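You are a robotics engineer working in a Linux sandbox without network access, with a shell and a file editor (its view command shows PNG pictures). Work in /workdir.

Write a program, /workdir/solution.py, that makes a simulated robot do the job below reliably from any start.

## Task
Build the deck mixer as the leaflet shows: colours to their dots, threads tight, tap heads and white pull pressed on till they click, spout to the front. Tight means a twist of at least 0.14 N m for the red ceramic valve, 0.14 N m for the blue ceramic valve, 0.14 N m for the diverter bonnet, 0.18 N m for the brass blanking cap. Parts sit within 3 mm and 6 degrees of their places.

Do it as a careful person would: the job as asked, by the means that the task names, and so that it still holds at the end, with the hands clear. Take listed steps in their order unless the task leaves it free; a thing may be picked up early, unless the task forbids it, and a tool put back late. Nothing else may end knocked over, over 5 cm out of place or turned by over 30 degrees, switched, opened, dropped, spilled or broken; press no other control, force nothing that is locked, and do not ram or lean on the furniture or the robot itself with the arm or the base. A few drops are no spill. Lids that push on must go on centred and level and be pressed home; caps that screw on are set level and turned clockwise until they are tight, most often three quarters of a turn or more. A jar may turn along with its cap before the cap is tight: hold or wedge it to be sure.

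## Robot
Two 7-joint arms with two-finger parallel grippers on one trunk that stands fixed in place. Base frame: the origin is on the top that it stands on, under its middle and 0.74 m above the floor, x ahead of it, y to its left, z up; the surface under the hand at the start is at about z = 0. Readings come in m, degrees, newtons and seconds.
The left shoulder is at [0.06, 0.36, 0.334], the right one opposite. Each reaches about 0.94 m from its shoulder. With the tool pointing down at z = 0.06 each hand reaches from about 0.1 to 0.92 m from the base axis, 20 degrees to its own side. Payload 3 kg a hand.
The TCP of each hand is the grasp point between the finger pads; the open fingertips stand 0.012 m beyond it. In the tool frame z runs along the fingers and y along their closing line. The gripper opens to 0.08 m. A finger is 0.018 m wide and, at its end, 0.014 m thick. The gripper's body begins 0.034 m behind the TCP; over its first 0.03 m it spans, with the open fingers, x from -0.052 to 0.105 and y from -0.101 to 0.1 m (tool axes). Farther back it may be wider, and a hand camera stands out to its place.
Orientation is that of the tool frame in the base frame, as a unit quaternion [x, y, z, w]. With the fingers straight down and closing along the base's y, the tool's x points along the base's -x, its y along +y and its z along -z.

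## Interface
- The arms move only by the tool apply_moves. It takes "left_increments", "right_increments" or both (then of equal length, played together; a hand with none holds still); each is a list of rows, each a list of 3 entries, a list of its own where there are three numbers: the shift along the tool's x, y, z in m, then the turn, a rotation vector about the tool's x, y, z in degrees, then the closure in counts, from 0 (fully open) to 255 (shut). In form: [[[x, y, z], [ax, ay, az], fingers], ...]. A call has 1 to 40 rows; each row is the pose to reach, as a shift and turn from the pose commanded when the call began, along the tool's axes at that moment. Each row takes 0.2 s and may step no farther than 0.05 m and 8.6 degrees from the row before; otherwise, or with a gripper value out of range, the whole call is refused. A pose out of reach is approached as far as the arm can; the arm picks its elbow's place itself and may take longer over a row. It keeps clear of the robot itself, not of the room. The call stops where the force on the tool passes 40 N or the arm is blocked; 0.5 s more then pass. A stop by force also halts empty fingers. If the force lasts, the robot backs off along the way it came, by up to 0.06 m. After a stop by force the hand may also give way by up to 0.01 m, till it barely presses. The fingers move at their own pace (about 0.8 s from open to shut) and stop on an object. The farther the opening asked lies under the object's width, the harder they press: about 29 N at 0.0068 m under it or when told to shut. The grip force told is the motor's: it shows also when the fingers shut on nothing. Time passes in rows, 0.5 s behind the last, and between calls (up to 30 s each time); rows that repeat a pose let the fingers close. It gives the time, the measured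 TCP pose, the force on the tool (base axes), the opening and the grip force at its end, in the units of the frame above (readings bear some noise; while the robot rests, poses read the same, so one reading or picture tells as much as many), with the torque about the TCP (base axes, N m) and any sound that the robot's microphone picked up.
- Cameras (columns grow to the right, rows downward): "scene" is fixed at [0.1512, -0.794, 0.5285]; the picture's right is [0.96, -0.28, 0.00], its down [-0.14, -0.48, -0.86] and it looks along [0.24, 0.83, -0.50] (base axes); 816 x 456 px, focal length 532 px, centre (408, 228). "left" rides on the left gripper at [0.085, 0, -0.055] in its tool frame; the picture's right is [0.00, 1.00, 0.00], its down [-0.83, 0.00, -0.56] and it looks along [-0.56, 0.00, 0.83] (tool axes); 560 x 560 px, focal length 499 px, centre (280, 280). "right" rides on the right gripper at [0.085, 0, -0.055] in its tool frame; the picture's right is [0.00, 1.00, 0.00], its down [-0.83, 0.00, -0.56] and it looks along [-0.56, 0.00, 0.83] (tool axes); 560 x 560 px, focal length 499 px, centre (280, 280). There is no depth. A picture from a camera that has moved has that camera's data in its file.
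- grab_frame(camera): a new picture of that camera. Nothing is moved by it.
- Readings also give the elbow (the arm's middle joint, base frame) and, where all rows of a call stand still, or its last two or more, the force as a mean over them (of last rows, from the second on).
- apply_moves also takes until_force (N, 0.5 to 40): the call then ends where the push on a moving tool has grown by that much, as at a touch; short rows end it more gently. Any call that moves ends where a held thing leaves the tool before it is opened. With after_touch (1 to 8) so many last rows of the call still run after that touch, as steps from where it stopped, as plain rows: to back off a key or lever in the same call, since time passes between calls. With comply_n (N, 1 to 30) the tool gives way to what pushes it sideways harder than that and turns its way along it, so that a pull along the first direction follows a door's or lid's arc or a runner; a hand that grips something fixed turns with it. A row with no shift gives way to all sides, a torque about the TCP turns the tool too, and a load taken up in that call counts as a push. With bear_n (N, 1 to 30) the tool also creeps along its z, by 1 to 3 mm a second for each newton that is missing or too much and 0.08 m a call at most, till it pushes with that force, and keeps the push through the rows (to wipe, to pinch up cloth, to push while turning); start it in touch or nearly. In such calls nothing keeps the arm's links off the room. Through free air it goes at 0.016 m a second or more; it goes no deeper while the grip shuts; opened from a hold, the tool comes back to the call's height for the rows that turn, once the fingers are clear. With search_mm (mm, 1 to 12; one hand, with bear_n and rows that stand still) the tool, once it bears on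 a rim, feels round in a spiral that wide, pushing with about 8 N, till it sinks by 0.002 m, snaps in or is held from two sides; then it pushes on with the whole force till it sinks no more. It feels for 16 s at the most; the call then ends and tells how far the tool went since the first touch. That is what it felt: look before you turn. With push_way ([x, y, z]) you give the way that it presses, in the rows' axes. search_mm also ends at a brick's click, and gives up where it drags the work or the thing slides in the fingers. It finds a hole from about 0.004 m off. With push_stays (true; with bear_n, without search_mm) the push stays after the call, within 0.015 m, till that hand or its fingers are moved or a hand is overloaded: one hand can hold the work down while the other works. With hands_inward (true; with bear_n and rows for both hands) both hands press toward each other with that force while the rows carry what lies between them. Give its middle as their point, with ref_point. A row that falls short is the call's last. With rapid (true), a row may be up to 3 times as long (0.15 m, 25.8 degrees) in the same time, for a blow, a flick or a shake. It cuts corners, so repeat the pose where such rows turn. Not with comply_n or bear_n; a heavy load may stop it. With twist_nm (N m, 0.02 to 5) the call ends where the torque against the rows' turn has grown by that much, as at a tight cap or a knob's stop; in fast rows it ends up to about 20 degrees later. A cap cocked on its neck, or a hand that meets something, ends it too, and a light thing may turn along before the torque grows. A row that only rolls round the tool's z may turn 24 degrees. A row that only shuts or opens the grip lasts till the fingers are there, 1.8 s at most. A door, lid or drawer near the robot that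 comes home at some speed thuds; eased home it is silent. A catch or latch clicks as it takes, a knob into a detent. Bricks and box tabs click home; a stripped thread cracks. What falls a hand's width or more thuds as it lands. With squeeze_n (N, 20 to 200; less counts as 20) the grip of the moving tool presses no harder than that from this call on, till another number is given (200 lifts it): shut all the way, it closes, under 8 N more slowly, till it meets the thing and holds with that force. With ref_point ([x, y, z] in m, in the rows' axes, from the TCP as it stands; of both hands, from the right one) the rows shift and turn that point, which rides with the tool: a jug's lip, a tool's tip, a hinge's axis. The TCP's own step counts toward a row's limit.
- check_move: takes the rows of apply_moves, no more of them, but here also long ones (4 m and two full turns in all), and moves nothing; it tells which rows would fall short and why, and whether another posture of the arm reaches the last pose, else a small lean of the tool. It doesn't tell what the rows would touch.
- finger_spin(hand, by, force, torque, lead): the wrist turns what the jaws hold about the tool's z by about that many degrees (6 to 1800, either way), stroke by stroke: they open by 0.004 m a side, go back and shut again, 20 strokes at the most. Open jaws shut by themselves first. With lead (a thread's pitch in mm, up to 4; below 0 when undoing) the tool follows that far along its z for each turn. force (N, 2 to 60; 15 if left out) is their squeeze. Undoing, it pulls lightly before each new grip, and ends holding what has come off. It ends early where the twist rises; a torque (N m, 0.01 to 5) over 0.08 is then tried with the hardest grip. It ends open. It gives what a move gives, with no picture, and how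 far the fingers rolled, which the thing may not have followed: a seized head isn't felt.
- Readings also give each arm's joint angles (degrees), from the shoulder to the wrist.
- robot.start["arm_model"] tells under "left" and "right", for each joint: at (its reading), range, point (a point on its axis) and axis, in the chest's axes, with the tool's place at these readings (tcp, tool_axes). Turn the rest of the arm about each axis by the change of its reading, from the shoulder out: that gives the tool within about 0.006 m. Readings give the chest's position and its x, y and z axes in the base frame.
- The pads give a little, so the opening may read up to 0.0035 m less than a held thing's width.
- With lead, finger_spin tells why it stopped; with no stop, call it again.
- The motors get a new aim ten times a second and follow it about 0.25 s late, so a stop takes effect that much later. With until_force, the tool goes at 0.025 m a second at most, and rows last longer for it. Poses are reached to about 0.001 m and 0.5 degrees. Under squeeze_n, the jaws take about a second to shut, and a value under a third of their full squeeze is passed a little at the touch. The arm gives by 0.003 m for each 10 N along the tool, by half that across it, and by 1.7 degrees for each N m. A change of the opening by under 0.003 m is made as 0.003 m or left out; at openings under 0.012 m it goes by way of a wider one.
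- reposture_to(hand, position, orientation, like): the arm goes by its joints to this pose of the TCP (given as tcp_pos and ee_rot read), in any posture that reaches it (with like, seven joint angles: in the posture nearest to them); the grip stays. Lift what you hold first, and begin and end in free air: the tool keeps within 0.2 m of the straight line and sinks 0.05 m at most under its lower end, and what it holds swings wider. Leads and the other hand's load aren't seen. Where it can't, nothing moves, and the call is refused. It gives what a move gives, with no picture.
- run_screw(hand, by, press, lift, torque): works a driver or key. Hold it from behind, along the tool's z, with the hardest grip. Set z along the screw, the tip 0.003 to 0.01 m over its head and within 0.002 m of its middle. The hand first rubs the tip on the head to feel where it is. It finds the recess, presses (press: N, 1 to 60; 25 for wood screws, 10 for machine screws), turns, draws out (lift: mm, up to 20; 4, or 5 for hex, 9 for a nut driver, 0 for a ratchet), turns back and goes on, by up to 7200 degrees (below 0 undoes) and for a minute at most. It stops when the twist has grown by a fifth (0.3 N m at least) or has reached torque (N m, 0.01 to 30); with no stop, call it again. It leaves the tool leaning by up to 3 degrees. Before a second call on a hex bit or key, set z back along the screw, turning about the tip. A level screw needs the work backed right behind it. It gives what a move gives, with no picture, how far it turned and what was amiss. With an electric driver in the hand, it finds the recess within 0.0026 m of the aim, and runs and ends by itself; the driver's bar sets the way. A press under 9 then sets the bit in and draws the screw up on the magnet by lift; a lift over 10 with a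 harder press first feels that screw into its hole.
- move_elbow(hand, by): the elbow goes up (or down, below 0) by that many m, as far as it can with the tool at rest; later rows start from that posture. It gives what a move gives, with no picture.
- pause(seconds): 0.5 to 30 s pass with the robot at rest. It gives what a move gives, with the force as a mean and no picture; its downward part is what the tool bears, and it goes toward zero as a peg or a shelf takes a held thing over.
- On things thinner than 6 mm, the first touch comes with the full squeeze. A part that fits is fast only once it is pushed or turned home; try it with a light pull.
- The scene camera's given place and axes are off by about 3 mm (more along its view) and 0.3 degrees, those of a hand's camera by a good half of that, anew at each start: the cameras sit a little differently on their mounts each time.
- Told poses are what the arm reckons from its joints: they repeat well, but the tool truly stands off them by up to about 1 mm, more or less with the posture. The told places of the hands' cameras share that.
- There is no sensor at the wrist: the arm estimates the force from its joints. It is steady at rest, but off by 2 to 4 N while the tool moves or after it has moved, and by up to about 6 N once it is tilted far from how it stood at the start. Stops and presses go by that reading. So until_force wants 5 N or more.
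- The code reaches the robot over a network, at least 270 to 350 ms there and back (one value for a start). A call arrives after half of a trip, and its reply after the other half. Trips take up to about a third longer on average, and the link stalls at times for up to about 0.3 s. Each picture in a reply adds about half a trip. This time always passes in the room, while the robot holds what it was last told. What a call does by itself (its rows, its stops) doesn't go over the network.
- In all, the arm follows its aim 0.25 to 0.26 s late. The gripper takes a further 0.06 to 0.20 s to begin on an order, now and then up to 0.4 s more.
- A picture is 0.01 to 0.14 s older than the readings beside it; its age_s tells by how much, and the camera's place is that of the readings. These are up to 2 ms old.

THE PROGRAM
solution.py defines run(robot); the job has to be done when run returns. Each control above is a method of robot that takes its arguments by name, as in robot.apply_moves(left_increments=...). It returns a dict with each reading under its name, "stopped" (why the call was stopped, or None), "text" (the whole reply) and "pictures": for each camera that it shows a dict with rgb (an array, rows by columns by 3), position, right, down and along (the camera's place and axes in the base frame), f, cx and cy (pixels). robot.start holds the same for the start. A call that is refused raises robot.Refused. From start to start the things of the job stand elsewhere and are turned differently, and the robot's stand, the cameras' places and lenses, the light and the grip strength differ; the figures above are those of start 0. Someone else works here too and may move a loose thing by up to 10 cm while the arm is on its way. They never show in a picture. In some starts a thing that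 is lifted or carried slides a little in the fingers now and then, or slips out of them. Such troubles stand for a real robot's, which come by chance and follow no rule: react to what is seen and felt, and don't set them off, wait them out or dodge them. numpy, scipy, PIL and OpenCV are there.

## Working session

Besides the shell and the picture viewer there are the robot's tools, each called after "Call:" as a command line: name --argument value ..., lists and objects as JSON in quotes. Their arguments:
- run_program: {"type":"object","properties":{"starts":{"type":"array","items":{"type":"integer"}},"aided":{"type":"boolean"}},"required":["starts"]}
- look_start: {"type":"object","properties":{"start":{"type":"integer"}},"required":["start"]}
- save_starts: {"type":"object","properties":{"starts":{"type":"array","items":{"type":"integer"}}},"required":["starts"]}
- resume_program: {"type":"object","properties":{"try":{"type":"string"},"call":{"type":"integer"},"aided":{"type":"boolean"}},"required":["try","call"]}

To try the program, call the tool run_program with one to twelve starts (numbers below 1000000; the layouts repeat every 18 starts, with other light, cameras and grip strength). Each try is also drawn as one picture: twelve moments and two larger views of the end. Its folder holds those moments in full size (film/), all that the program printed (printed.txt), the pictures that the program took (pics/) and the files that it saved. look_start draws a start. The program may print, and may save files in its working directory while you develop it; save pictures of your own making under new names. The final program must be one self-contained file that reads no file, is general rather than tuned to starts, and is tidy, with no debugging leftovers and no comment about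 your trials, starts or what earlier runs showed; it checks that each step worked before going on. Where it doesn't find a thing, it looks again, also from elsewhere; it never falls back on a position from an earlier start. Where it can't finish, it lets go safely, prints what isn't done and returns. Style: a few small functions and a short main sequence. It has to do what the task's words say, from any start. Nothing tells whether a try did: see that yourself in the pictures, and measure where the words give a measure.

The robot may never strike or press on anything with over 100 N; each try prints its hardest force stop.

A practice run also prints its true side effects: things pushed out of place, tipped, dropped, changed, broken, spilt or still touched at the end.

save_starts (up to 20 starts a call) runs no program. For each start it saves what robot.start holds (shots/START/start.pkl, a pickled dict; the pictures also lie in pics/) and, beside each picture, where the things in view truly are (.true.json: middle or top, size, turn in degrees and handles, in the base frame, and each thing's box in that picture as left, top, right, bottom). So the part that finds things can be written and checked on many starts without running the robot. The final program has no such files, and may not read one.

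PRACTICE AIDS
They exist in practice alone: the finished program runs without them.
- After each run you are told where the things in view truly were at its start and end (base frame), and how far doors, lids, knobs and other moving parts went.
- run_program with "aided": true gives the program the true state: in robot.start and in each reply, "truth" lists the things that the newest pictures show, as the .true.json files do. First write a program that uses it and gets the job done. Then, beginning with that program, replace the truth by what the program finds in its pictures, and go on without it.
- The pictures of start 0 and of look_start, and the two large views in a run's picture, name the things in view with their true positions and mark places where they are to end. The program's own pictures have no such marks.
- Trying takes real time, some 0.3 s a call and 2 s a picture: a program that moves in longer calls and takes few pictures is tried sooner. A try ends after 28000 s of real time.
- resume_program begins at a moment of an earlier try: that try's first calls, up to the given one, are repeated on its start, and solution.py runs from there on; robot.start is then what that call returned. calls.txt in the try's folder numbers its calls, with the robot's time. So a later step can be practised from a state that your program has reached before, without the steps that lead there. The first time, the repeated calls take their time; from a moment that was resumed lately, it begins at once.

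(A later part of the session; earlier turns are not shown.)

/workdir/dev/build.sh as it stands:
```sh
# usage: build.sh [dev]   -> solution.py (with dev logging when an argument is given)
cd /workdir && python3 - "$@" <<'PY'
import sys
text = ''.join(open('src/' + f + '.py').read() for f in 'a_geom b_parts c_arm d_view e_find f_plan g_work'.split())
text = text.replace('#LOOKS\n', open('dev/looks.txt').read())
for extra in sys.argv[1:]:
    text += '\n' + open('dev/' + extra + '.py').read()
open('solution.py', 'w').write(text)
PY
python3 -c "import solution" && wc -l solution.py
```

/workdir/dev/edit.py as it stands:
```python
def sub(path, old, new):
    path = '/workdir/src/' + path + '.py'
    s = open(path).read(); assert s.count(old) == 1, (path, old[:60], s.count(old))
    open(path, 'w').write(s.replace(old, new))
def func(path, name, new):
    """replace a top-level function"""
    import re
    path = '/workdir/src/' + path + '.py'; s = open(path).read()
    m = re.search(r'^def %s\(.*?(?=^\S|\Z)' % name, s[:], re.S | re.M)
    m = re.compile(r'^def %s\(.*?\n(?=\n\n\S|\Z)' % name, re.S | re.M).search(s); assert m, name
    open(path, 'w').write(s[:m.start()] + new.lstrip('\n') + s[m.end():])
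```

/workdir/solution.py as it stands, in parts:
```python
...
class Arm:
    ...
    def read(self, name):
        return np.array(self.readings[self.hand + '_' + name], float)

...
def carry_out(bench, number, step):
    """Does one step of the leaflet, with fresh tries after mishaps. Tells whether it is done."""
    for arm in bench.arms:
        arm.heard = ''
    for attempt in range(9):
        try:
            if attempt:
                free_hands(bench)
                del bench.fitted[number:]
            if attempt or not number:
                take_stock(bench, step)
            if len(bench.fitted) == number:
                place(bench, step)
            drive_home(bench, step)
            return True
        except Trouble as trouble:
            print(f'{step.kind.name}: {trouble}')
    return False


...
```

```bash
cd /workdir; cat src/e_find.py
```

```text
# ------------------------------------------------------------------ finding things

PITCH = 0.002
PLAN = np.stack(np.meshgrid(np.arange(-0.03, 0.66, PITCH), np.arange(-0.82, 0.82, PITCH), 0, indexing='ij'), -1)[:, :, 0]
ROBOT_FEET = [np.r_[ring(0.08, 0, 40), ring(0.07, 0.2, 16), lattice(np.arange(-0.16, 0.02, 0.01), [-0.102, 0.102], [0, 0.015])]
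              + (0.06, y, 0) for y in (-0.36, 0.36)] + [np.r_[ring(0.056, 0, 30), ring(0.056, 0.13, 16)]]
PLANAR = np.array([1, 1, 0, 0, 0, 0.2])


def overhead(views, channel, height):
    """A plan of the bench: the evidence at this height, as a mean over the views that see each place."""
    points = PLAN + UP * height
    count = sum(view.clear[view.cells(points)] for view in views)
    return sum(view.odds(points, channel) for view in views) / np.maximum(count, 1)


def disc(diameter):
    return cv2.getStructuringElement(cv2.MORPH_ELLIPSE, (int(diameter / PITCH) | 1,) * 2)


def largest_patch(mask):
    labels, stats = cv2.connectedComponentsWithStats(cv2.morphologyEx(np.uint8(mask), cv2.MORPH_OPEN, disc(0.01)))[1:3]
    if len(stats) < 2:
        raise Trouble('the mat or the mixer body is not in view')
    return PLAN[labels == 1 + stats[1:, cv2.CC_STAT_AREA].argmax()]


def best_views(views, point, count=4):
    """The views that have the point in plain sight, the most central first."""
    around = point + ring(0.012, 0, 4)
    return sorted((view for view in views if view.clear[view.cells(around)].all()),
                  key=lambda view: angle(point - view.eye, view.axes[2]))[:count]


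def fit_outline(views, outlines, p, R):
    """The pose on the bench at which these straight edges lie on the pictures' edges."""
    points, tangents = map(np.concatenate, zip(*(along_lines(corners, 0.003) for corners in outlines)))
    for spread in (8, 3):
        shift, spin, _ = snap([sight(view, p + points @ R.T, tangents @ R.T) for view in views], np.eye(3), spread * PLANAR)
        p, R = shift + spin @ p, spin @ R
    return p, R


def find_mat(views):
    box = cv2.boxPoints(cv2.minAreaRect(np.float32(largest_patch(overhead(views, MAT, MAT_TOP) > 0)[:, :2])))
    short, long = sorted((box[1] - box[0], box[2] - box[1]), key=np.linalg.norm)
    if np.abs([np.linalg.norm(short), np.linalg.norm(long)] - 2 * MAT_HALF).max() > 0.03:
        raise Trouble('the mat is not wholly in view')
    corners = np.array([(1, 1, 1), (1, -1, 1), (-1, -1, 1), (-1, 1, 1), (1, 1, 1)]) * [*MAT_HALF, MAT_TOP]
    return fit_outline(views, [corners], np.r_[box.mean(0), 0], turn(UP, heading(short * np.sign(short[0]))))


def body_by_colours(views, bench, p, R):
    """A score, and the pose near this one at which the body and its fitted parts match the pictures' colours best."""
    skin = np.concatenate([part.skin for part in FEATURES + bench.fitted] + [painted(DECK_TOP - UP * MM, 'chrome')])
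    return search(views, skin, DECK_MIDDLE, p, R, np.array([8, 8, 0, 0, 0, 3]))


def body_by_edges(views, bench, p, R, spreads, others=()):
    """The share of the body's edges that the pictures show, and the pose near this one at which they do."""
    for spread in spreads:
        parts, hiding = ([part.carried_by(p, R) for part in group] for group in (FEATURES + bench.fitted, others))
        shift, spin, met = fit_edges(views, parts, np.eye(3), spread, hiding)
        p, R = shift + spin @ p, spin @ R
    return met, p, R


def find_body(views, bench):
    blob = largest_patch((overhead(views, MAT, DECK * MM) < 0.3) & (bench.mat_depth(PLAN) > 0.02))
    yaw, views = heading(np.linalg.svd(blob - blob.mean(0), full_matrices=False)[2][0]), best_views(views, blob.mean(0), 6)
    _, p, R = max((body_by_colours(views, bench, blob.mean(0) - R @ DECK_MIDDLE, R)
                   for R in (turn(UP, yaw - 90), turn(UP, yaw + 90))), key=first)
    met, p, R = body_by_edges(views, bench, p, R, [2 * PLANAR])
    if met < 0.3:
        raise Trouble('the mixer body is not in view')
    return p, R


def find_leaflet(views, bench):
    """The leaflet's lower edge; it leans somewhere behind the mat."""
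    skin, (centre, R) = painted(LEAFLET, 'paper'), bench.mat
    places = centre + lattice(np.arange(0.14, 0.3, 0.02), np.arange(-0.3, 0.31, 0.03), [0]) @ R.T
    places = places[np.argsort(np.linalg.norm(places - places.mean(0), axis=1))]
    p = places[match(views, skin, places, np.tile(R, (len(places), 1, 1))).argmax()]
    edge_and_frame = [np.array([(1, -side), (foot, -side), (foot, side), (1, side)]) @ SHEET for foot, side in ((0, 1), (0.04, 0.95))]
    return fit_outline(views, edge_and_frame, *search(views, skin, np.zeros(3), p, R, 15 * PLANAR)[1:])


def disregard_fixtures(views, bench):
    leaflet = bench.leaflet[0] + np.r_[LEAFLET[::7], LEAFLET[::7] * [1.45, 1, 0]] * [1, 1.02, 1] @ bench.leaflet[1].T
    deck = np.r_[DECK_TOP[::3], DECK_TOP[::3] * [1, 1, 0.2]]
    body = [bench.body[0] + piece @ bench.body[1].T for piece in (deck[deck[:, 0] < 0.033], deck[deck[:, 0] > 0.03])]
    for view in views:
        view.disregard(~view.covered(bench.mat[0] + TABLE))
        for points in [leaflet] + body + ROBOT_FEET:
            view.disregard(view.covered(points))
        for part in bench.assembly:
            view.disregard(view.covered(part.points), keep=())


def small_things(views):
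    """Places where something no wider than a part stands out from the ground."""
    filled = np.max([-overhead(views, BARE, height) for height in (0.008, 0.018, 0.028, 0.04)], 0)
    filled = cv2.GaussianBlur(filled, (0, 0), 2)
    small = cv2.GaussianBlur(cv2.morphologyEx(filled, cv2.MORPH_TOPHAT, disc(0.07)), (0, 0), 2)
    peaks = (small >= cv2.dilate(small, disc(0.036))) & (small > 0.65)
    return PLAN[peaks][np.argsort(-small[peaks])][:45]


def dropped(bench, kind, p, R):
    """The poses, lowered till they touch the ground, and a loss that favours those that lie low."""
    points = p[:, None] + kind.hull @ np.swapaxes(R, 1, 2)
    p = p + UP * (bench.ground(points) - points[..., 2]).max(1, keepdims=True)
    return p, R, 15 * (p[:, 2] + R[:, 2, 2] * kind.height / 2)


def stood(bench, kind, p, R):
    """The poses of a part that stands on one of its ends; over the mat's edge it tips toward the table."""
    middle, way_up = p + R[:, :, 2] * kind.height / 2, np.sign(R[0, 2, 2])
    base = kind.corners[kind.corners[:, 1] == (0 if way_up > 0 else kind.height), 0].max()
    depth = bench.mat_depth(middle)
    inward = unit(np.stack([bench.mat_depth(middle + step) - depth for step in np.eye(3) * MM], 1))
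    tilt = np.arcsin(np.minimum(MAT_TOP / (base + np.abs(depth)), 0.6))
    tilt *= (depth < 0) & (depth + tilt * kind.height / 2 > -base)
    R = Rotation.from_rotvec(np.cross(inward, UP) * tilt[:, None]).as_matrix() @ np.diag([1, way_up, way_up])
    return dropped(bench, kind, middle - R[:, :, 2] * kind.height / 2, R)[0], R, 0


def resting_skin(kind, axes):
    return SPOUT.in_holder if kind is SPOUT and axes[2, 2] > 0.7 else kind.skin


def settled(views, bench, part):
    """A score, and the part where it rests and matches the pictures' colours best."""
    kind, tilt = part.kind, 10 * part.lies
    rest = dropped if part.lies or kind is SPOUT else stood
    score, *pose = search(views, resting_skin(kind, part.axes), UP * kind.height / 2, part.foot, part.axes,
                          np.array([3, 3, 0, tilt, tilt, 12]), lambda p, R: rest(bench, kind, p, R))
    return score, Part(kind, *pose)


def attitudes(kind):
    """The ways in which a part may rest, in groups: standing, upside down, and lying in any direction."""
    round_about = [turn(UP, yaw) for yaw in range(0, 360, 15 if kind is SPOUT else 30)]
    if kind is SPOUT:
        return [[R @ tip for R in round_about] for tip in (SPOUT.LEAN, turn([1, 0, 0], 90), turn([1, 0, 0], -90))]
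    inverted = [[turn([1, 0, 0], 180)]] * (kind not in (SEAL, CHECK))
    return [[np.eye(3)]] + inverted + [[R @ turn([0, 1, 0], 90) for R in half] for half in (round_about[:6], round_about[6:])]


def guesses(views, bench, place, kind):
    """How a part of this kind may rest at about this place: (score, part) for each group of attitudes, the best first."""
    shifts = lattice(*[[0, -1, 1, -2, 2, -3, 3]] * 2, [0]) * max(0.004, 0.3 * kind.radius)

    def guess(R):
        p, Rs = place + shifts - R[:, 2] * kind.height / 2, np.tile(R, (len(shifts), 1, 1))
        p[:, 2] = dropped(bench, kind, p[:1], Rs[:1])[0][0, 2]
        scores = match(views[:3], resting_skin(kind, R), p, Rs)
        return scores.max(), Part(kind, p[scores.argmax()], R)

    return sorted((max(map(guess, group), key=first) for group in attitudes(kind)), key=first, reverse=True)


def sharpened(views, bench, part):
    """The share of the part's edges that the pictures show, and the part where they show it."""
    flat = min(part.tilt, 180 - part.tilt) < 1 and abs(bench.mat_depth(part.middle) + 0.002) > part.kind.radius + 0.003
    parts = [part] + [Part(HOLDER, part.foot, np.eye(3))] * (part.kind is SPOUT and not part.lies)
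    spread = (2.5, 2.5, 0, 0, 0, 0) if flat or part.kind is SPOUT else (2, 2, 0.8, 6, 6, 6)
    *motion, met = fit_edges(views, parts, np.eye(3), spread)
    return met, part.carried_by(*motion)


def swivelled(views, spout):
    """The spout, turned about its foot to where the pictures show its arch."""
    arch = SPOUT.skin[SPOUT.skin[:, 0] < -0.02]
    return Part(SPOUT, *search(views, arch, np.zeros(3), spout.foot, spout.axes, np.array([0, 0, 0, 0, 0, 5]))[1:])


def recognised(views, bench, guessed):
    """The guess that the pictures bear out best: a score for its colours and edges, the share of edges met, and the part."""
    fits = []
    for score, part in (settled(views, bench, part) for score, part in guessed if score > 0.4 * guessed[0][0] > 0):
        met, part = sharpened(views, bench, part)
        fits.append((score * met ** 2, met, part))
    return max(fits, key=first, default=(0, 0, None))


def seen_closely(views, bench, part):
    """The part as close pictures show it, where it was expected or near there; None if they do not."""
    disregard_fixtures(views, bench)
    fits = [sharpened(views, bench, part)]
    if part.kind is not SPOUT:
        _, met, other = recognised(views, bench, guesses(views, bench, part.middle * [1, 1, 0], part.kind))
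        fits.append((met - 0.06, other))
    met, best = max(fits, key=first)
    if met > 0.33:
        return swivelled(views, best) if part.kind is SPOUT else best


def find_parts(views, bench, wanted):
    """The wanted kinds' parts, as far as they are seen; the best matches claim their kinds and places first."""
    disregard_fixtures(views, bench)
    fixed = cKDTree(np.r_[bench.body[0] + DECK_TOP @ bench.body[1].T, bench.leaflet[0] + LEAFLET @ bench.leaflet[1].T][:, :2])
    queue, parts = [], []
    for place in small_things(views):
        seeing = best_views(views, place + UP * 0.015)
        for kind in dict.fromkeys(wanted) if seeing else ():
            guessed = guesses(seeing, bench, place, kind)
            queue.append((0.7 * guessed[0][0], guessed[0][1], (seeing, bench, guessed)))  # the most that it may come to
    while queue:
        queue.sort(key=first)
        score, part, unchecked = queue.pop()
        apart = fixed.query(part.middle[:2])[0] > 0.005 and all(
            np.linalg.norm((part.middle - other.middle)[:2]) > 0.8 * (part.kind.radius + other.kind.radius) for other in parts)
        if score < 60 or not apart or sum(other.kind is part.kind for other in parts) == wanted.count(part.kind):
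            continue
        if unchecked:
            score, met, part = recognised(*unchecked)
            queue += [(score, part, None)] * bool(met > 0.36)
        else:
            parts.append(part)
    return parts


def relocate_body(views, bench, others=()):
    """Corrects the body's place by close pictures, which takes up the error of the arm's present posture too."""
    p, R, narrow, wide = bench.body[0] * [1, 1, 0], bench.body[1], (2, 2, 0.7, 0, 0, 0.5), (5, 5, 0, 0, 0, 4)
    fits = [body_by_edges(views, bench, p, R, spreads, others) for spreads in ([narrow], [wide, narrow])]
    if max(map(first, fits)) < 0.55:
        fits.append(body_by_edges(views, bench, *body_by_colours(views, bench, p, R)[1:], [wide, narrow], others))
    met, p, R = max(fits, key=first)
    if met > 0.42:
        bench.body = p, R
    return met > 0.42


def in_fingers(view, expected):
    """Where the picture shows the held part in the tool's frame; it may have slid or swung. None if it is not there."""
    view.held, fits = [], []
    for held in expected:
        for slide, swing in lattice((0, 0.004), (0, 1)):
            part = held.carried_by(view.p - UP * slide, view.R)
            *motion, met = fit_edges([view], [part], view.R, (1.5, 0.7, 3, swing, 3 * swing, 2 * swing))
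            fits.append((met - 0.04 * swing, part.carried_by(*motion)))
    met, part = max(fits, key=first)
    return part.seen_from(view.p, view.R) if met > 0.3 else None


def colour_share(views, part, others):
    """How much of the part's visible skin has the right colour in the pictures."""
    skin, hits = part.skin[::5], []
    for view in views:
        seen = skin[view.sees(skin[:, :3], others + [part])]
        hits += list(view.odds(seen[:, :3], shown_as(seen, view.eye, UP)) > 0.5)
    return np.sum(hits) / max(len(hits), 20)


def on_site(views, bench, step):
    """The step's part as the pictures show it on its site, in the body's frame; None if they do not."""
    axes, fits = SPOUT.LEAN if step.kind is SPOUT else np.eye(3), []
    if not relocate_body(views, bench, [Part(step.kind, np.r_[step.site, step.rest] * MM, axes)]):
        return None
    for height in {step.seat, *(step.rest + rise for rise in (0, 5, 10, 16))}:
        part = Part(step.kind, np.r_[step.site, height] * MM, axes).carried_by(*bench.body)
        *motion, met = fit_edges(views, [part], np.eye(3), (0.6, 0.6, 2, 1.5, 1.5, 0), bench.assembly)
        part = part.carried_by(*motion)
        if part.foot[2] > (step.seat - 3) * MM:
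            fits.append((met + colour_share(views, part, bench.assembly), met, part))
    fits = [(met, part) for sureness, met, part in fits if sureness > 1.25]
    if fits:
        part = max(fits, key=first)[1]
        return (swivelled(views, part) if step.kind is SPOUT else part).seen_from(*bench.body)
```

```bash
cd /workdir; cat dev/trace.py; cat dev/stress.py dev/spoutonly.py; cat dev/dry.sh; ls dev runs | head -150
```

```text
# ---- development logging only
import pickle, time, signal, sys, traceback, functools
np.set_printoptions(precision=4, suppress=True, linewidth=250)
LOG, OUT, DEPTH, STATE = [], [None], [0], {}
def say(*a):
    if OUT[0] is None: OUT[0] = open('trace.txt', 'w')
    print('  ' * DEPTH[0] + ' '.join(str(x) for x in a), file=OUT[0], flush=True)
def pack(p): return p and (p.kind.name, p.foot.copy(), p.axes.copy())
def show(x):
    if isinstance(x, Part): return '<%s foot %s mid %s tilt %.1f hd %.0f>' % (x.kind.name, (x.foot / MM).round(1), (x.middle / MM).round(1), x.tilt, heading(x.axes[:, 0 if x.kind is SPOUT else 2]))
    if isinstance(x, Arm): return x.hand
    if isinstance(x, Step): return '%s@%s' % (x.kind.name, x.site)
    if isinstance(x, Option): return '<c%.0f %s p %s yaw %.0f lean %.0f>' % (x.cost, x.arm.hand, (x.p / MM).round(1), heading(-x.R[:, 0]), angle(x.R[:, 2], -UP))
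    if isinstance(x, dict): return {show(k): show(v) for k, v in x.items()}
    if isinstance(x, (float, np.floating)): return round(float(x), 4)
    if isinstance(x, (int, bool, np.bool_, type(None), str)): return x
    if isinstance(x, list) and x and isinstance(x[0], View): return '%d views' % len(x)
    return '.'
QUIET = ('head pan', 'stops so far', 'left_', 'right_', 'chest', 'clock', 'stopped', 'left joints', 'right joints')
_call = Arm.call
def call(self, control, **a):
    STATE['n'] = STATE.get('n', 0) + 1
    try: rep = _call(self, control, **a)
    except Trouble as t: say('REFUSED', t, self.q, np.round(a.get('like', 0)), self.p, a.get('position')); raise
    STATE['clock'] = self.readings['clock']
    extra = [l for l in rep['text'].split('\n') if l and not l.startswith(QUIET)]
    opts = {k: v for k, v in a.items() if k in ('until_force', 'twist_nm', 'bear_n', 'search_mm', 'squeeze_n')}
    if control != 'grab_frame' and (opts or rep['stopped'] or extra):
        say('    t%.0f' % STATE['clock'], self.hand[0], control[:5], opts, (self.p / MM).round(1), 'yaw %.1f' % heading(-self.R[:, 0]), 'F', self.read('wrist_force'), 'Tz', self.read('ft_torque')[2], 'w', self.opening, 'g', self.read('gripper_force'), (rep['stopped'] or '')[:110], ' | '.join(extra)[:200])
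    if control == 'grab_frame':
        P = dict(rep['pictures'][self.hand]); P.pop('rgb'); b = self.bench
        f, names = sys._getframe(1), []
        while f: names.append(f.f_code.co_name); f = f.f_back
        tag = '/'.join(n for n in names[::-1] if n in TRACED + ['sweep'])
        LOG.append(dict(tag=tag, P=P, hand=self.hand, p=self.p, R=self.R, opening=self.opening, q={x.hand: x.q for x in b.arms}, truth=rep.get('truth'), clock=STATE['clock'],
                        held=pack(self.held), shift=self.camera_shift.copy(), mat_tone=self.mat_tone, body=b.body, mat=b.mat, leaflet=b.leaflet, holder=b.holder,
                        loose=[pack(x) for x in b.loose], fitted=[pack(x) for x in b.fitted], step=STATE.get('step')))
        if 'sweep' not in tag:
            T = sorted((t for t in rep.get('truth') or [] if 'yaw' in t), key=lambda t: np.linalg.norm(t['centre'] - self.p - self.R[:, 2] * 0.04))
            T = [t for t in T if 'body' not in t['name']][:1] + [t for t in T if 'body' in t['name']][:1]
            say('    pic %d t%.0f' % (len(LOG) - 1, STATE['clock']), [(t['name'], (np.array(t['centre']) / MM).round(1).tolist(), t['foot_top_z'], t['yaw'], t['tilt']) for t in T])
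    return rep
Arm.call = call
TRACED = 'survey take_stock free_hands stand_back carry_out place fetch fitting_costs take put_down insert inspect drive_home screw press twist_borne reach close_in check_grip check_body seen_closely on_site in_fingers relocate_body colour_share'.split()
LEAVES = 'fitting_costs reach close_in twist_borne seen_closely in_fingers relocate_body colour_share'.split()
def traced(name):
    f = globals()[name]
    def g(*a, **k):
        t0 = time.process_time(); args = [s for s in map(show, a) if s != '.']
        if name == 'carry_out': STATE['step'] = a[1]
        if name not in LEAVES: say(name, *args, 't%.0f' % STATE.get('clock', 0))
        DEPTH[0] += 1
        try: r = f(*a, **k)
        except Trouble as t:
            DEPTH[0] -= 1; say('!!', name, 'TROUBLE', t); raise
        DEPTH[0] -= 1
        if name == 'survey':
            b = a[0]
            for n in ('mat', 'body', 'leaflet'): say('  ', n, getattr(b, n)[0] / MM, 'yaw %.2f' % heading(getattr(b, n)[1][:, 0]))
            for x in b.loose: say('  ', show(x))
            say('   cameras', [x.camera_shift / MM for x in b.arms])
        more = ['body', a[1].body[0] / MM, 'yaw %.2f' % heading(a[1].body[1][:, 0]), 'met %.2f' % STATE['met']] if name == 'relocate_body' else ['met %.2f' % STATE['met']] if name in ('colour_share',) else []
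        if name == 'reach' and r: more = [r.arm.q.round(0)]
        if name in LEAVES or r is not None: say(name, '->', show(r), *more, 'cpu %.1f' % (time.process_time() - t0))
        return r
    g.__name__ = name; globals()[name] = g
for _name in TRACED: traced(_name)
_fit_edges = fit_edges
def fit_edges(*a, **k):
    r = _fit_edges(*a, **k); STATE['met'] = r[2]
    if sys._getframe(1).f_code.co_name in ('in_fingers', 'sharpened') and STATE.get('step') is not None: say('met %.2f' % r[2])
    return r
def _alarm(*a): raise SystemExit('watchdog')
_run = run
def run(robot):
    signal.signal(signal.SIGALRM, _alarm); signal.alarm(7000)
    t0 = time.time()
    try: _run(robot)
    except BaseException: say(traceback.format_exc()); print(traceback.format_exc()[-600:])
    say('END clock', STATE.get('clock'), 'calls', STATE.get('n'), 'pics', len(LOG), 'cpu %.0f real %.0f' % (time.process_time(), time.time() - t0))
    pickle.dump(dict(model=robot.start.get('arm_model'), chest=robot.start['chest position'], log=LOG), open('log.pkl', 'wb'))
# practice only: lets parts fall once after lift-off, to exercise the recovery
_take, DROPPED, RND = take, [], np.random.default_rng(int(time.time() * 1000) % 100000)
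def take(bench, part, costs):
    arm = _take(bench, part, costs)
    key = (part.kind, STATE['step'])
    if arm and key not in DROPPED:
        DROPPED.append(key)
        if part.kind is SPOUT or RND.random() < SHARE:
            shift = np.r_[RND.uniform(-0.03, 0.03, 2), RND.uniform(0, 0.03)]
            if arm.can_shift(shift): arm.move(arm.p + shift, arm.R)
            say('STRESS drop', part.kind.name)
            arm.held = None; arm.set_opening(arm.opening + 0.02); arm.stay(5); arm.shut(30)
            raise Trouble('it slipped out of the fingers')
    return arm
SHARE = 0.5
_survey, ALL = survey, list(STEPS)
def survey(bench):
    STEPS[:] = ALL; _survey(bench); STEPS[:] = ALL[-1:]
STEPS[:] = ALL[-1:]
cd /workdir; export OMP_NUM_THREADS=1 OPENBLAS_NUM_THREADS=1
timeout 560 python3 -u dev/fake.py $1 > /tmp/f1.txt 2>&1 &
timeout 560 python3 -u dev/fake.py $2 > /tmp/f2.txt 2>&1; wait
cat /tmp/f1.txt /tmp/f2.txt
dev:
aid.py
build.sh
c1.py
c2.py
cal.pkl
data.py
dry.sh
e1.py
e10.py
e11.py
e12.py
e13.py
e14.py
e15.py
e16.py
e17.py
e2.py
e3.py
e4.py
e5.py
e6.py
e7.py
e8.py
e9.py
edit.py
fake.py
full.pkl
job0.py
kin0.py
lib0.py
looks.txt
lst.py
m1.py
m2.py
margins.py
mont.py
o1.py
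o10.py
o2.py
o3.py
o4.py
o5.py
o6.py
o7.py
o8.py
o9.py
old
p1.py
probe033.pkl
r1.py
r2.py
r3.py
s1.py
s1.sh
s10.py
s2.py
s3.py
s4.py
s5.py
s6.py
s7.py
s8.py
s9.py
samples.pkl
screws.sh
spoutonly.py
stress.py
t0.pkl
t1.pkl
t10.pkl
t11.pkl
t12.pkl
t13.pkl
t14.pkl
t15.pkl
t16.pkl
t17.pkl
t2.pkl
t3.pkl
t4.pkl
t5.pkl
t6.pkl
t7.pkl
t8.pkl
t9.pkl
teyes.py
tr.sh
trace.py
truth.py
two.sh
v0.py
v1.py
v1n.py
v2.py
vis.py

runs:
002_start12
003_start0
004_start0
005_start12
006_start8
007_start8
008_start12
008_start3
009_start10
010_start10
011_start10
012_start8
013_start8
014_start8
015_start8
016_start8
017_start0
018_start14
019_start14
020_start10
021_start10
022_start10
023_start26
023_start8
024_start26
024_start44
024_start62
024_start8
024_start80
024_start98
025_start108
025_start109
025_start110
025_start111
025_start112
025_start113
025_start115
025_start117
025_start119
025_start121
025_start123
025_start125
026_start109
027_start126
027_start127
027_start128
027_start129
028_start126
028_start127
028_start128
028_start129
```

```bash
cd /workdir; grep -vE '^\s+met' runs/035_start132/trace.txt | grep -v -i 'out of reach' | cut -c1-260 | head -120
```

```text
carry_out 0 swivel spout@(0, 0) t0
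  take_stock swivel spout@(0, 0) t0
    survey t0
       mat [295.4414  55.3648   0.    ] yaw 0.00
       body [250.166   55.4959   0.    ] yaw 0.08
       leaflet [458.8399   5.9891   0.    ] yaw 1.42
       <blue tap head foot [ 205.2 -265.     6. ] mid [ 205.2 -265.    19.5] tilt 0.0 hd 0>
       <chrome shroud foot [ 280.3 -145.1    6. ] mid [ 280.3 -145.1   24.5] tilt 0.0 hd 0>
       <chrome shroud foot [201.2 267.8   6. ] mid [201.2 267.8  24.5] tilt 0.0 hd 0>
       <swivel spout foot [ 391.6 -251.8    6.6] mid [ 389.5 -251.8   42.6] tilt 3.3 hd -0>
       <red tap head foot [280.2 340.8   6. ] mid [280.2 340.8  19.5] tilt 0.0 hd 0>
       <blue ceramic valve foot [193.7 374.9  19.8] mid [177.6 359.3  19.8] tilt 89.8 hd -136>
       <brass blanking cap foot [ 409.6 -122.8    6. ] mid [ 409.6 -122.8   16.4] tilt 0.0 hd 0>
       <red ceramic valve foot [ 205.1 -194.9    6. ] mid [ 205.1 -194.9   28.5] tilt 0.0 hd 0>
       <black seat seal foot [ 205.  -129.7    6. ] mid [ 205.  -129.7   11. ] tilt 0.0 hd 0>
       <white diverter pull foot [365.3 360.7   6. ] mid [365.3 360.7  15. ] tilt 0.0 hd 0>
       <diverter bonnet foot [460.8 326.2   0. ] mid [460.8 326.2   8.1] tilt 0.0 hd 0>
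       <black seat seal foot [123.7 235.6   0. ] mid [123.7 235.6   5. ] tilt 0.0 hd 0>
       <diverter piston foot [325.2 223.7   6. ] mid [325.2 223.7  27.5] tilt 0.0 hd 0>
       <green check valve foot [382.1  91.8   6. ] mid [382.1  91.8  18. ] tilt 0.0 hd 0>
       cameras [array([-2.7041,  0.0733,  2.9379]), array([-0.3757,  3.051 , -2.7069])]
  place swivel spout@(0, 0) t70
    fetch swivel spout@(0, 0) t70
      fitting_costs -> {'left': 66.3386, 'right': 1.0} cpu 0.1
      take <swivel spout foot [ 391.6 -251.8    6.6] mid [ 389.5 -251.8   42.6] tilt 3.3 hd -0> {'left': 66.3386, 'right': 1.0} t70
        reach -> <c1 right p [ 381.4 -251.8   97.2] yaw -0 lean 3> [ -5. -19.  30. 169.  18.  26.   7.] cpu 0.2
            pic 16 t107 [('swivel spout', [341.0, -250.0, 68.0], [0.0, 0.137], -90.0, 3), ('chrome mixer body', [266.0, 55.0, 34.0], [0.006, 0.061], -90.0, 0)]
            pic 17 t109 [('swivel spout', [341.0, -250.0, 68.0], [0.0, 0.137], -90.0, 3), ('chrome mixer body', [266.0, 55.0, 34.0], [0.006, 0.061], -90.0, 0)]
            pic 18 t114 [('swivel spout', [341.0, -250.0, 68.0], [0.0, 0.137], -90.0, 3), ('chrome mixer body', [266.0, 55.0, 34.0], [0.006, 0.061], -90.0, 0)]
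        seen_closely -> <swivel spout foot [ 391.  -250.4    6.6] mid [ 388.9 -250.4   42.6] tilt 3.3 hd 1> cpu 0.3
              t120 r apply {'until_force': 10} [ 380.9 -250.2  101.2] yaw 0.9 F [1.1 0.3 1.9] Tz -0.16 w 0.04 g 0.0  
              t122 r apply {'until_force': 10} [ 381.  -251.4   97.4] yaw 0.9 F [ 1.  -0.1  2.7] Tz -0.02 w 0.04 g 0.0  
        close_in -> None cpu 0.0
            t124 r apply {'squeeze_n': 30} [ 380.9 -251.2   97.5] yaw 0.5 F [-0.7  1.3  4.2] Tz 0.04 w 0.021 g 27.1  
        check_grip right <swivel spout foot [-4.6  0.7 91.3] mid [-4.7  0.7 55.3] tilt 179.9 hd 180> t126
      take -> right cpu 0.7
      STRESS drop swivel spout
          t132 r apply {'squeeze_n': 30} [ 358.5 -267.6  158.8] yaw 1.0 F [0.4 0.3 1.4] Tz 0.13 w 0.0 g 0.1  
    !! fetch TROUBLE it slipped out of the fingers
  !! place TROUBLE it slipped out of the fingers
  free_hands t132
  take_stock swivel spout@(0, 0) t136
    reach -> <c18 right p [250.2  55.5 132. ] yaw -180 lean 0> [  60.   -2.    6.  145.    0.   38. -115.] cpu 0.1
    inspect right swivel spout@(0, 0) t146
          pic 19 t146 [('green parts board', [295.0, 55.0, 15.0], [0.0, 0.03], -90.0, 0), ('chrome mixer body', [266.0, 55.0, 34.0], [0.006, 0.061], -90.0, 0)]
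          pic 20 t148 [('green parts board', [295.0, 55.0, 15.0], [0.0, 0.03], -90.0, 0), ('chrome mixer body', [266.0, 55.0, 34.0], [0.006, 0.061], -90.0, 0)]
          pic 21 t152 [('green parts board', [295.0, 55.0, 15.0], [0.0, 0.03], -90.0, 0), ('chrome mixer body', [266.0, 55.0, 34.0], [0.006, 0.061], -90.0, 0)]
      on_site 3 views swivel spout@(0, 0) t155
        relocate_body -> True body [249.9311  54.3455   0.0093] yaw -0.05 met 0.78 cpu 1.3
        colour_share -> 0.7067 met 0.39 cpu 0.3
        colour_share -> 0.6107 met 0.48 cpu 0.0
        colour_share -> 0.715 met 0.36 cpu 0.0
        colour_share -> 0.7053 met 0.34 cpu 0.0
    survey t155
       mat [295.3772  55.121    0.    ] yaw -0.02
       body [250.0971  55.15     0.    ] yaw -0.04
       leaflet [459.1962   6.4653   0.    ] yaw 1.29
       <swivel spout foot [ 363.3 -275.    23.7] mid [ 339.8 -247.8   21.6] tilt 93.2 hd 41>
       <chrome shroud foot [ 280.2 -145.2    6. ] mid [ 280.2 -145.2   24.5] tilt 0.0 hd 0>
       <blue tap head foot [ 191.4 -265.1    6. ] mid [ 191.4 -265.1   19.5] tilt 0.0 hd 0>
       <chrome shroud foot [201.2 267.7   6. ] mid [201.2 267.7  24.5] tilt 0.0 hd 0>
       <red tap head foot [280.2 340.4   6. ] mid [280.2 340.4  19.5] tilt 0.0 hd 0>
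       <brass blanking cap foot [ 409.4 -123.     6. ] mid [ 409.4 -123.    16.4] tilt 0.0 hd 0>
       <blue ceramic valve foot [193.5 375.   19.6] mid [177.6 359.1  19.6] tilt 89.8 hd -135>
       <red ceramic valve foot [ 204.9 -195.1    6. ] mid [ 204.9 -195.1   28.5] tilt 0.0 hd 0>
       <black seat seal foot [ 205. -130.    6.] mid [ 205. -130.   11.] tilt 0.0 hd 0>
       <diverter bonnet foot [460.7 326.3   0. ] mid [460.7 326.3   8.1] tilt 0.0 hd 0>
       <white diverter pull foot [365.4 360.5   6. ] mid [365.4 360.5  15. ] tilt 0.0 hd 0>
       <black seat seal foot [123.7 235.6   0. ] mid [123.7 235.6   5. ] tilt 0.0 hd 0>
       <diverter piston foot [325.3 223.3   6. ] mid [325.3 223.3  27.5] tilt 0.0 hd 0>
       <green check valve foot [382.   91.2   6. ] mid [382.   91.2  18. ] tilt 0.0 hd 0>
       cameras [array([-2.59  ,  0.0467,  2.9478]), array([-0.4174,  3.2046, -2.5464])]
  place swivel spout@(0, 0) t227
    fetch swivel spout@(0, 0) t227
      fitting_costs -> {'left': 77.9527, 'right': 1.0} cpu 0.1
      take <swivel spout foot [ 363.3 -275.    23.7] mid [ 339.8 -247.8   21.6] tilt 93.2 hd 41> {'left': 77.9527, 'right': 1.0} t227
        reach -> <c276 left p [ 327.4 -233.5   20.6] yaw -49 lean 6> [ 66.  35.   0. 110.  -4.  29.  20.] cpu 0.5
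            pic 38 t273 [('swivel spout', [287.0, -255.0, 20.0], [0.0, 0.04], 129.0, 94), ('chrome mixer body', [266.0, 55.0, 34.0], [0.006, 0.061], -90.0, 0)]
            pic 39 t276 [('swivel spout', [287.0, -255.0, 20.0], [0.0, 0.04], 129.0, 94), ('chrome mixer body', [266.0, 55.0, 34.0], [0.006, 0.061], -90.0, 0)]
            pic 40 t280 [('brass blanking cap', [409.0, -123.0, 17.0], [0.006, 0.027], -27.0, 0), ('chrome mixer body', [266.0, 55.0, 34.0], [0.006, 0.061], -90.0, 0)]
        seen_closely -> <swivel spout foot [ 363.9 -275.    23.7] mid [ 339.3 -248.8   21.6] tilt 93.2 hd 43> cpu 0.3
              t287 l apply {'until_force': 10} [ 325.9 -233.8   23.9] yaw -47.1 F [ 0.1  0.8 -1.8] Tz 0.1 w 0.04 g 0.1  
              t288 l apply {'until_force': 10} [ 326.  -235.2   20.7] yaw -46.6 F [ 0.9  1.1 -2.6] Tz 0.07 w 0.04 g 0.0  
        close_in -> None cpu 0.0
            t291 l apply {'squeeze_n': 30} [ 326.2 -235.5   20.6] yaw -46.7 F [ 0.6  2.1 -0.9] Tz 0.07 w 0.0206 g 26.5  
        check_grip left <swivel spout foot [-54.6   0.3   2.5] mid [-18.7   0.4   0.9] tilt 92.6 hd 90> t293
              pic 41 t293 [('swivel spout', [282.0, -254.0, 79.0], [0.059, 0.1], 133.0, 94), ('chrome mixer body', [266.0, 55.0, 34.0], [0.006, 0.061], -90.0, 0)]
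          in_fingers -> None cpu 0.0
        !! check_grip TROUBLE the swivel spout is not in the fingers as it should be
      !! take TROUBLE the swivel spout is not in the fingers as it should be
    !! fetch TROUBLE the swivel spout is not in the fingers as it should be
  !! place TROUBLE the swivel spout is not in the fingers as it should be
  free_hands t293
    put_down left {'left': 1, 'right': 1} t295
      reach -> None cpu 0.0
      reach -> <c220 left p [ 355.7 -343.8   20.8] yaw -60 lean 3> [65. 55.  4. 72. -4. 50.  9.] cpu 65.0
          t336 l apply {'until_force': 6} [ 355.8 -343.7   15. ] yaw -60.0 F [ 1.8  0.5 -4.6] Tz 0.02 w 0.0206 g 26.3 stopped in row 10 (left hand): the force on the tool changed by as much as was asked; the commanded pose now l 
  take_stock swivel spout@(0, 0) t343
    reach -> <c18 right p [250.1  55.1 132. ] yaw 180 lean 0> [  76.   -2.  -10.  145.   -1.   38. -114.] cpu 0.3
    inspect right swivel spout@(0, 0) t364
          pic 42 t364 [('green parts board', [295.0, 55.0, 15.0], [0.0, 0.03], -90.0, 0), ('chrome mixer body', [266.0, 55.0, 34.0], [0.006, 0.061], -90.0, 0)]
          pic 43 t366 [('green parts board', [295.0, 55.0, 15.0], [0.0, 0.03], -90.0, 0), ('chrome mixer body', [266.0, 55.0, 34.0], [0.006, 0.061], -90.0, 0)]
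          pic 44 t371 [('green parts board', [295.0, 55.0, 15.0], [0.0, 0.03], -90.0, 0), ('chrome mixer body', [266.0, 55.0, 34.0], [0.006, 0.061], -90.0, 0)]
      on_site 3 views swivel spout@(0, 0) t373
        relocate_body -> True body [249.9733  54.2982  -0.0402] yaw -0.04 met 0.79 cpu 1.0
        colour_share -> 0.7549 met 0.35 cpu 0.2
        colour_share -> 0.8119 met 0.44 cpu 0.0
        colour_share -> 0.75 met 0.33 cpu 0.0
        colour_share -> 0.7586 met 0.34 cpu 0.0
      on_site -> <swivel spout foot [ 0.   2.5 35.2] mid [-2.   2.1 71.1] tilt 3.2 hd 14> cpu 1.5
    inspect -> <swivel spout foot [ 0.   2.5 35.2] mid [-2.   2.1 71.1] tilt 3.2 hd 14> cpu 1.6
  place swivel spout@(0, 0) t373
    fetch swivel spout@(0, 0) t373
      fitting_costs -> {'left': 92.4276, 'right': 1.0} cpu 0.1
      take <swivel spout foot [250.   56.8  35.1] mid [248.   56.4  71.1] tilt 3.2 hd 14> {'left': 92.4276, 'right': 1.0} t373
        reach -> <c1 right p [240.1  54.7 125.7] yaw -166 lean 3> [  74.   -3.   -7.  148.   -6.   34. -122.] cpu 0.1
            pic 45 t380 [('green parts board', [295.0, 55.0, 15.0], [0.0, 0.03], -90.0, 0), ('chrome mixer body', [266.0, 55.0, 34.0], [0.006, 0.061], -90.0, 0)]
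            pic 46 t382 [('green parts board', [295.0, 55.0, 15.0], [0.0, 0.03], -90.0, 0), ('chrome mixer body', [266.0, 55.0, 34.0], [0.006, 0.061], -90.0, 0)]
            pic 47 t387 [('green parts board', [295.0, 55.0, 15.0], [0.0, 0.03], -90.0, 0), ('chrome mixer body', [266.0, 55.0, 34.0], [0.006, 0.061], -90.0, 0)]
        seen_closely -> <swivel spout foot [249.9  54.1  35.1] mid [247.9  53.6  71.1] tilt 3.2 hd 19> cpu 0.3
```

```bash
cd /workdir; cp -r src dev/old/src_035; python3 - <<'E'
exec(open('/workdir/dev/edit.py').read())
sub('g_work', """        except Trouble as trouble:
            print(f'{step.kind.name}: {trouble}')""", """        except (Trouble, ValueError, cv2.error) as trouble:  # the last two come of pictures that make no sense
            print(f'{step.kind.name}: {trouble}')""")
E
sh dev/build.sh trace; tail -5 solution.py | cut -c1-150
```

```text
1874 solution.py
    t0 = time.time()
    try: _run(robot)
    except BaseException: say(traceback.format_exc()); print(traceback.format_exc()[-600:])
    say('END clock', STATE.get('clock'), 'calls', STATE.get('n'), 'pics', len(LOG), 'cpu %.0f real %.0f' % (time.process_time(), time.time() - t0))
    pickle.dump(dict(model=robot.start.get('arm_model'), chest=robot.start['chest position'], log=LOG), open('log.pkl', 'wb'))
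```

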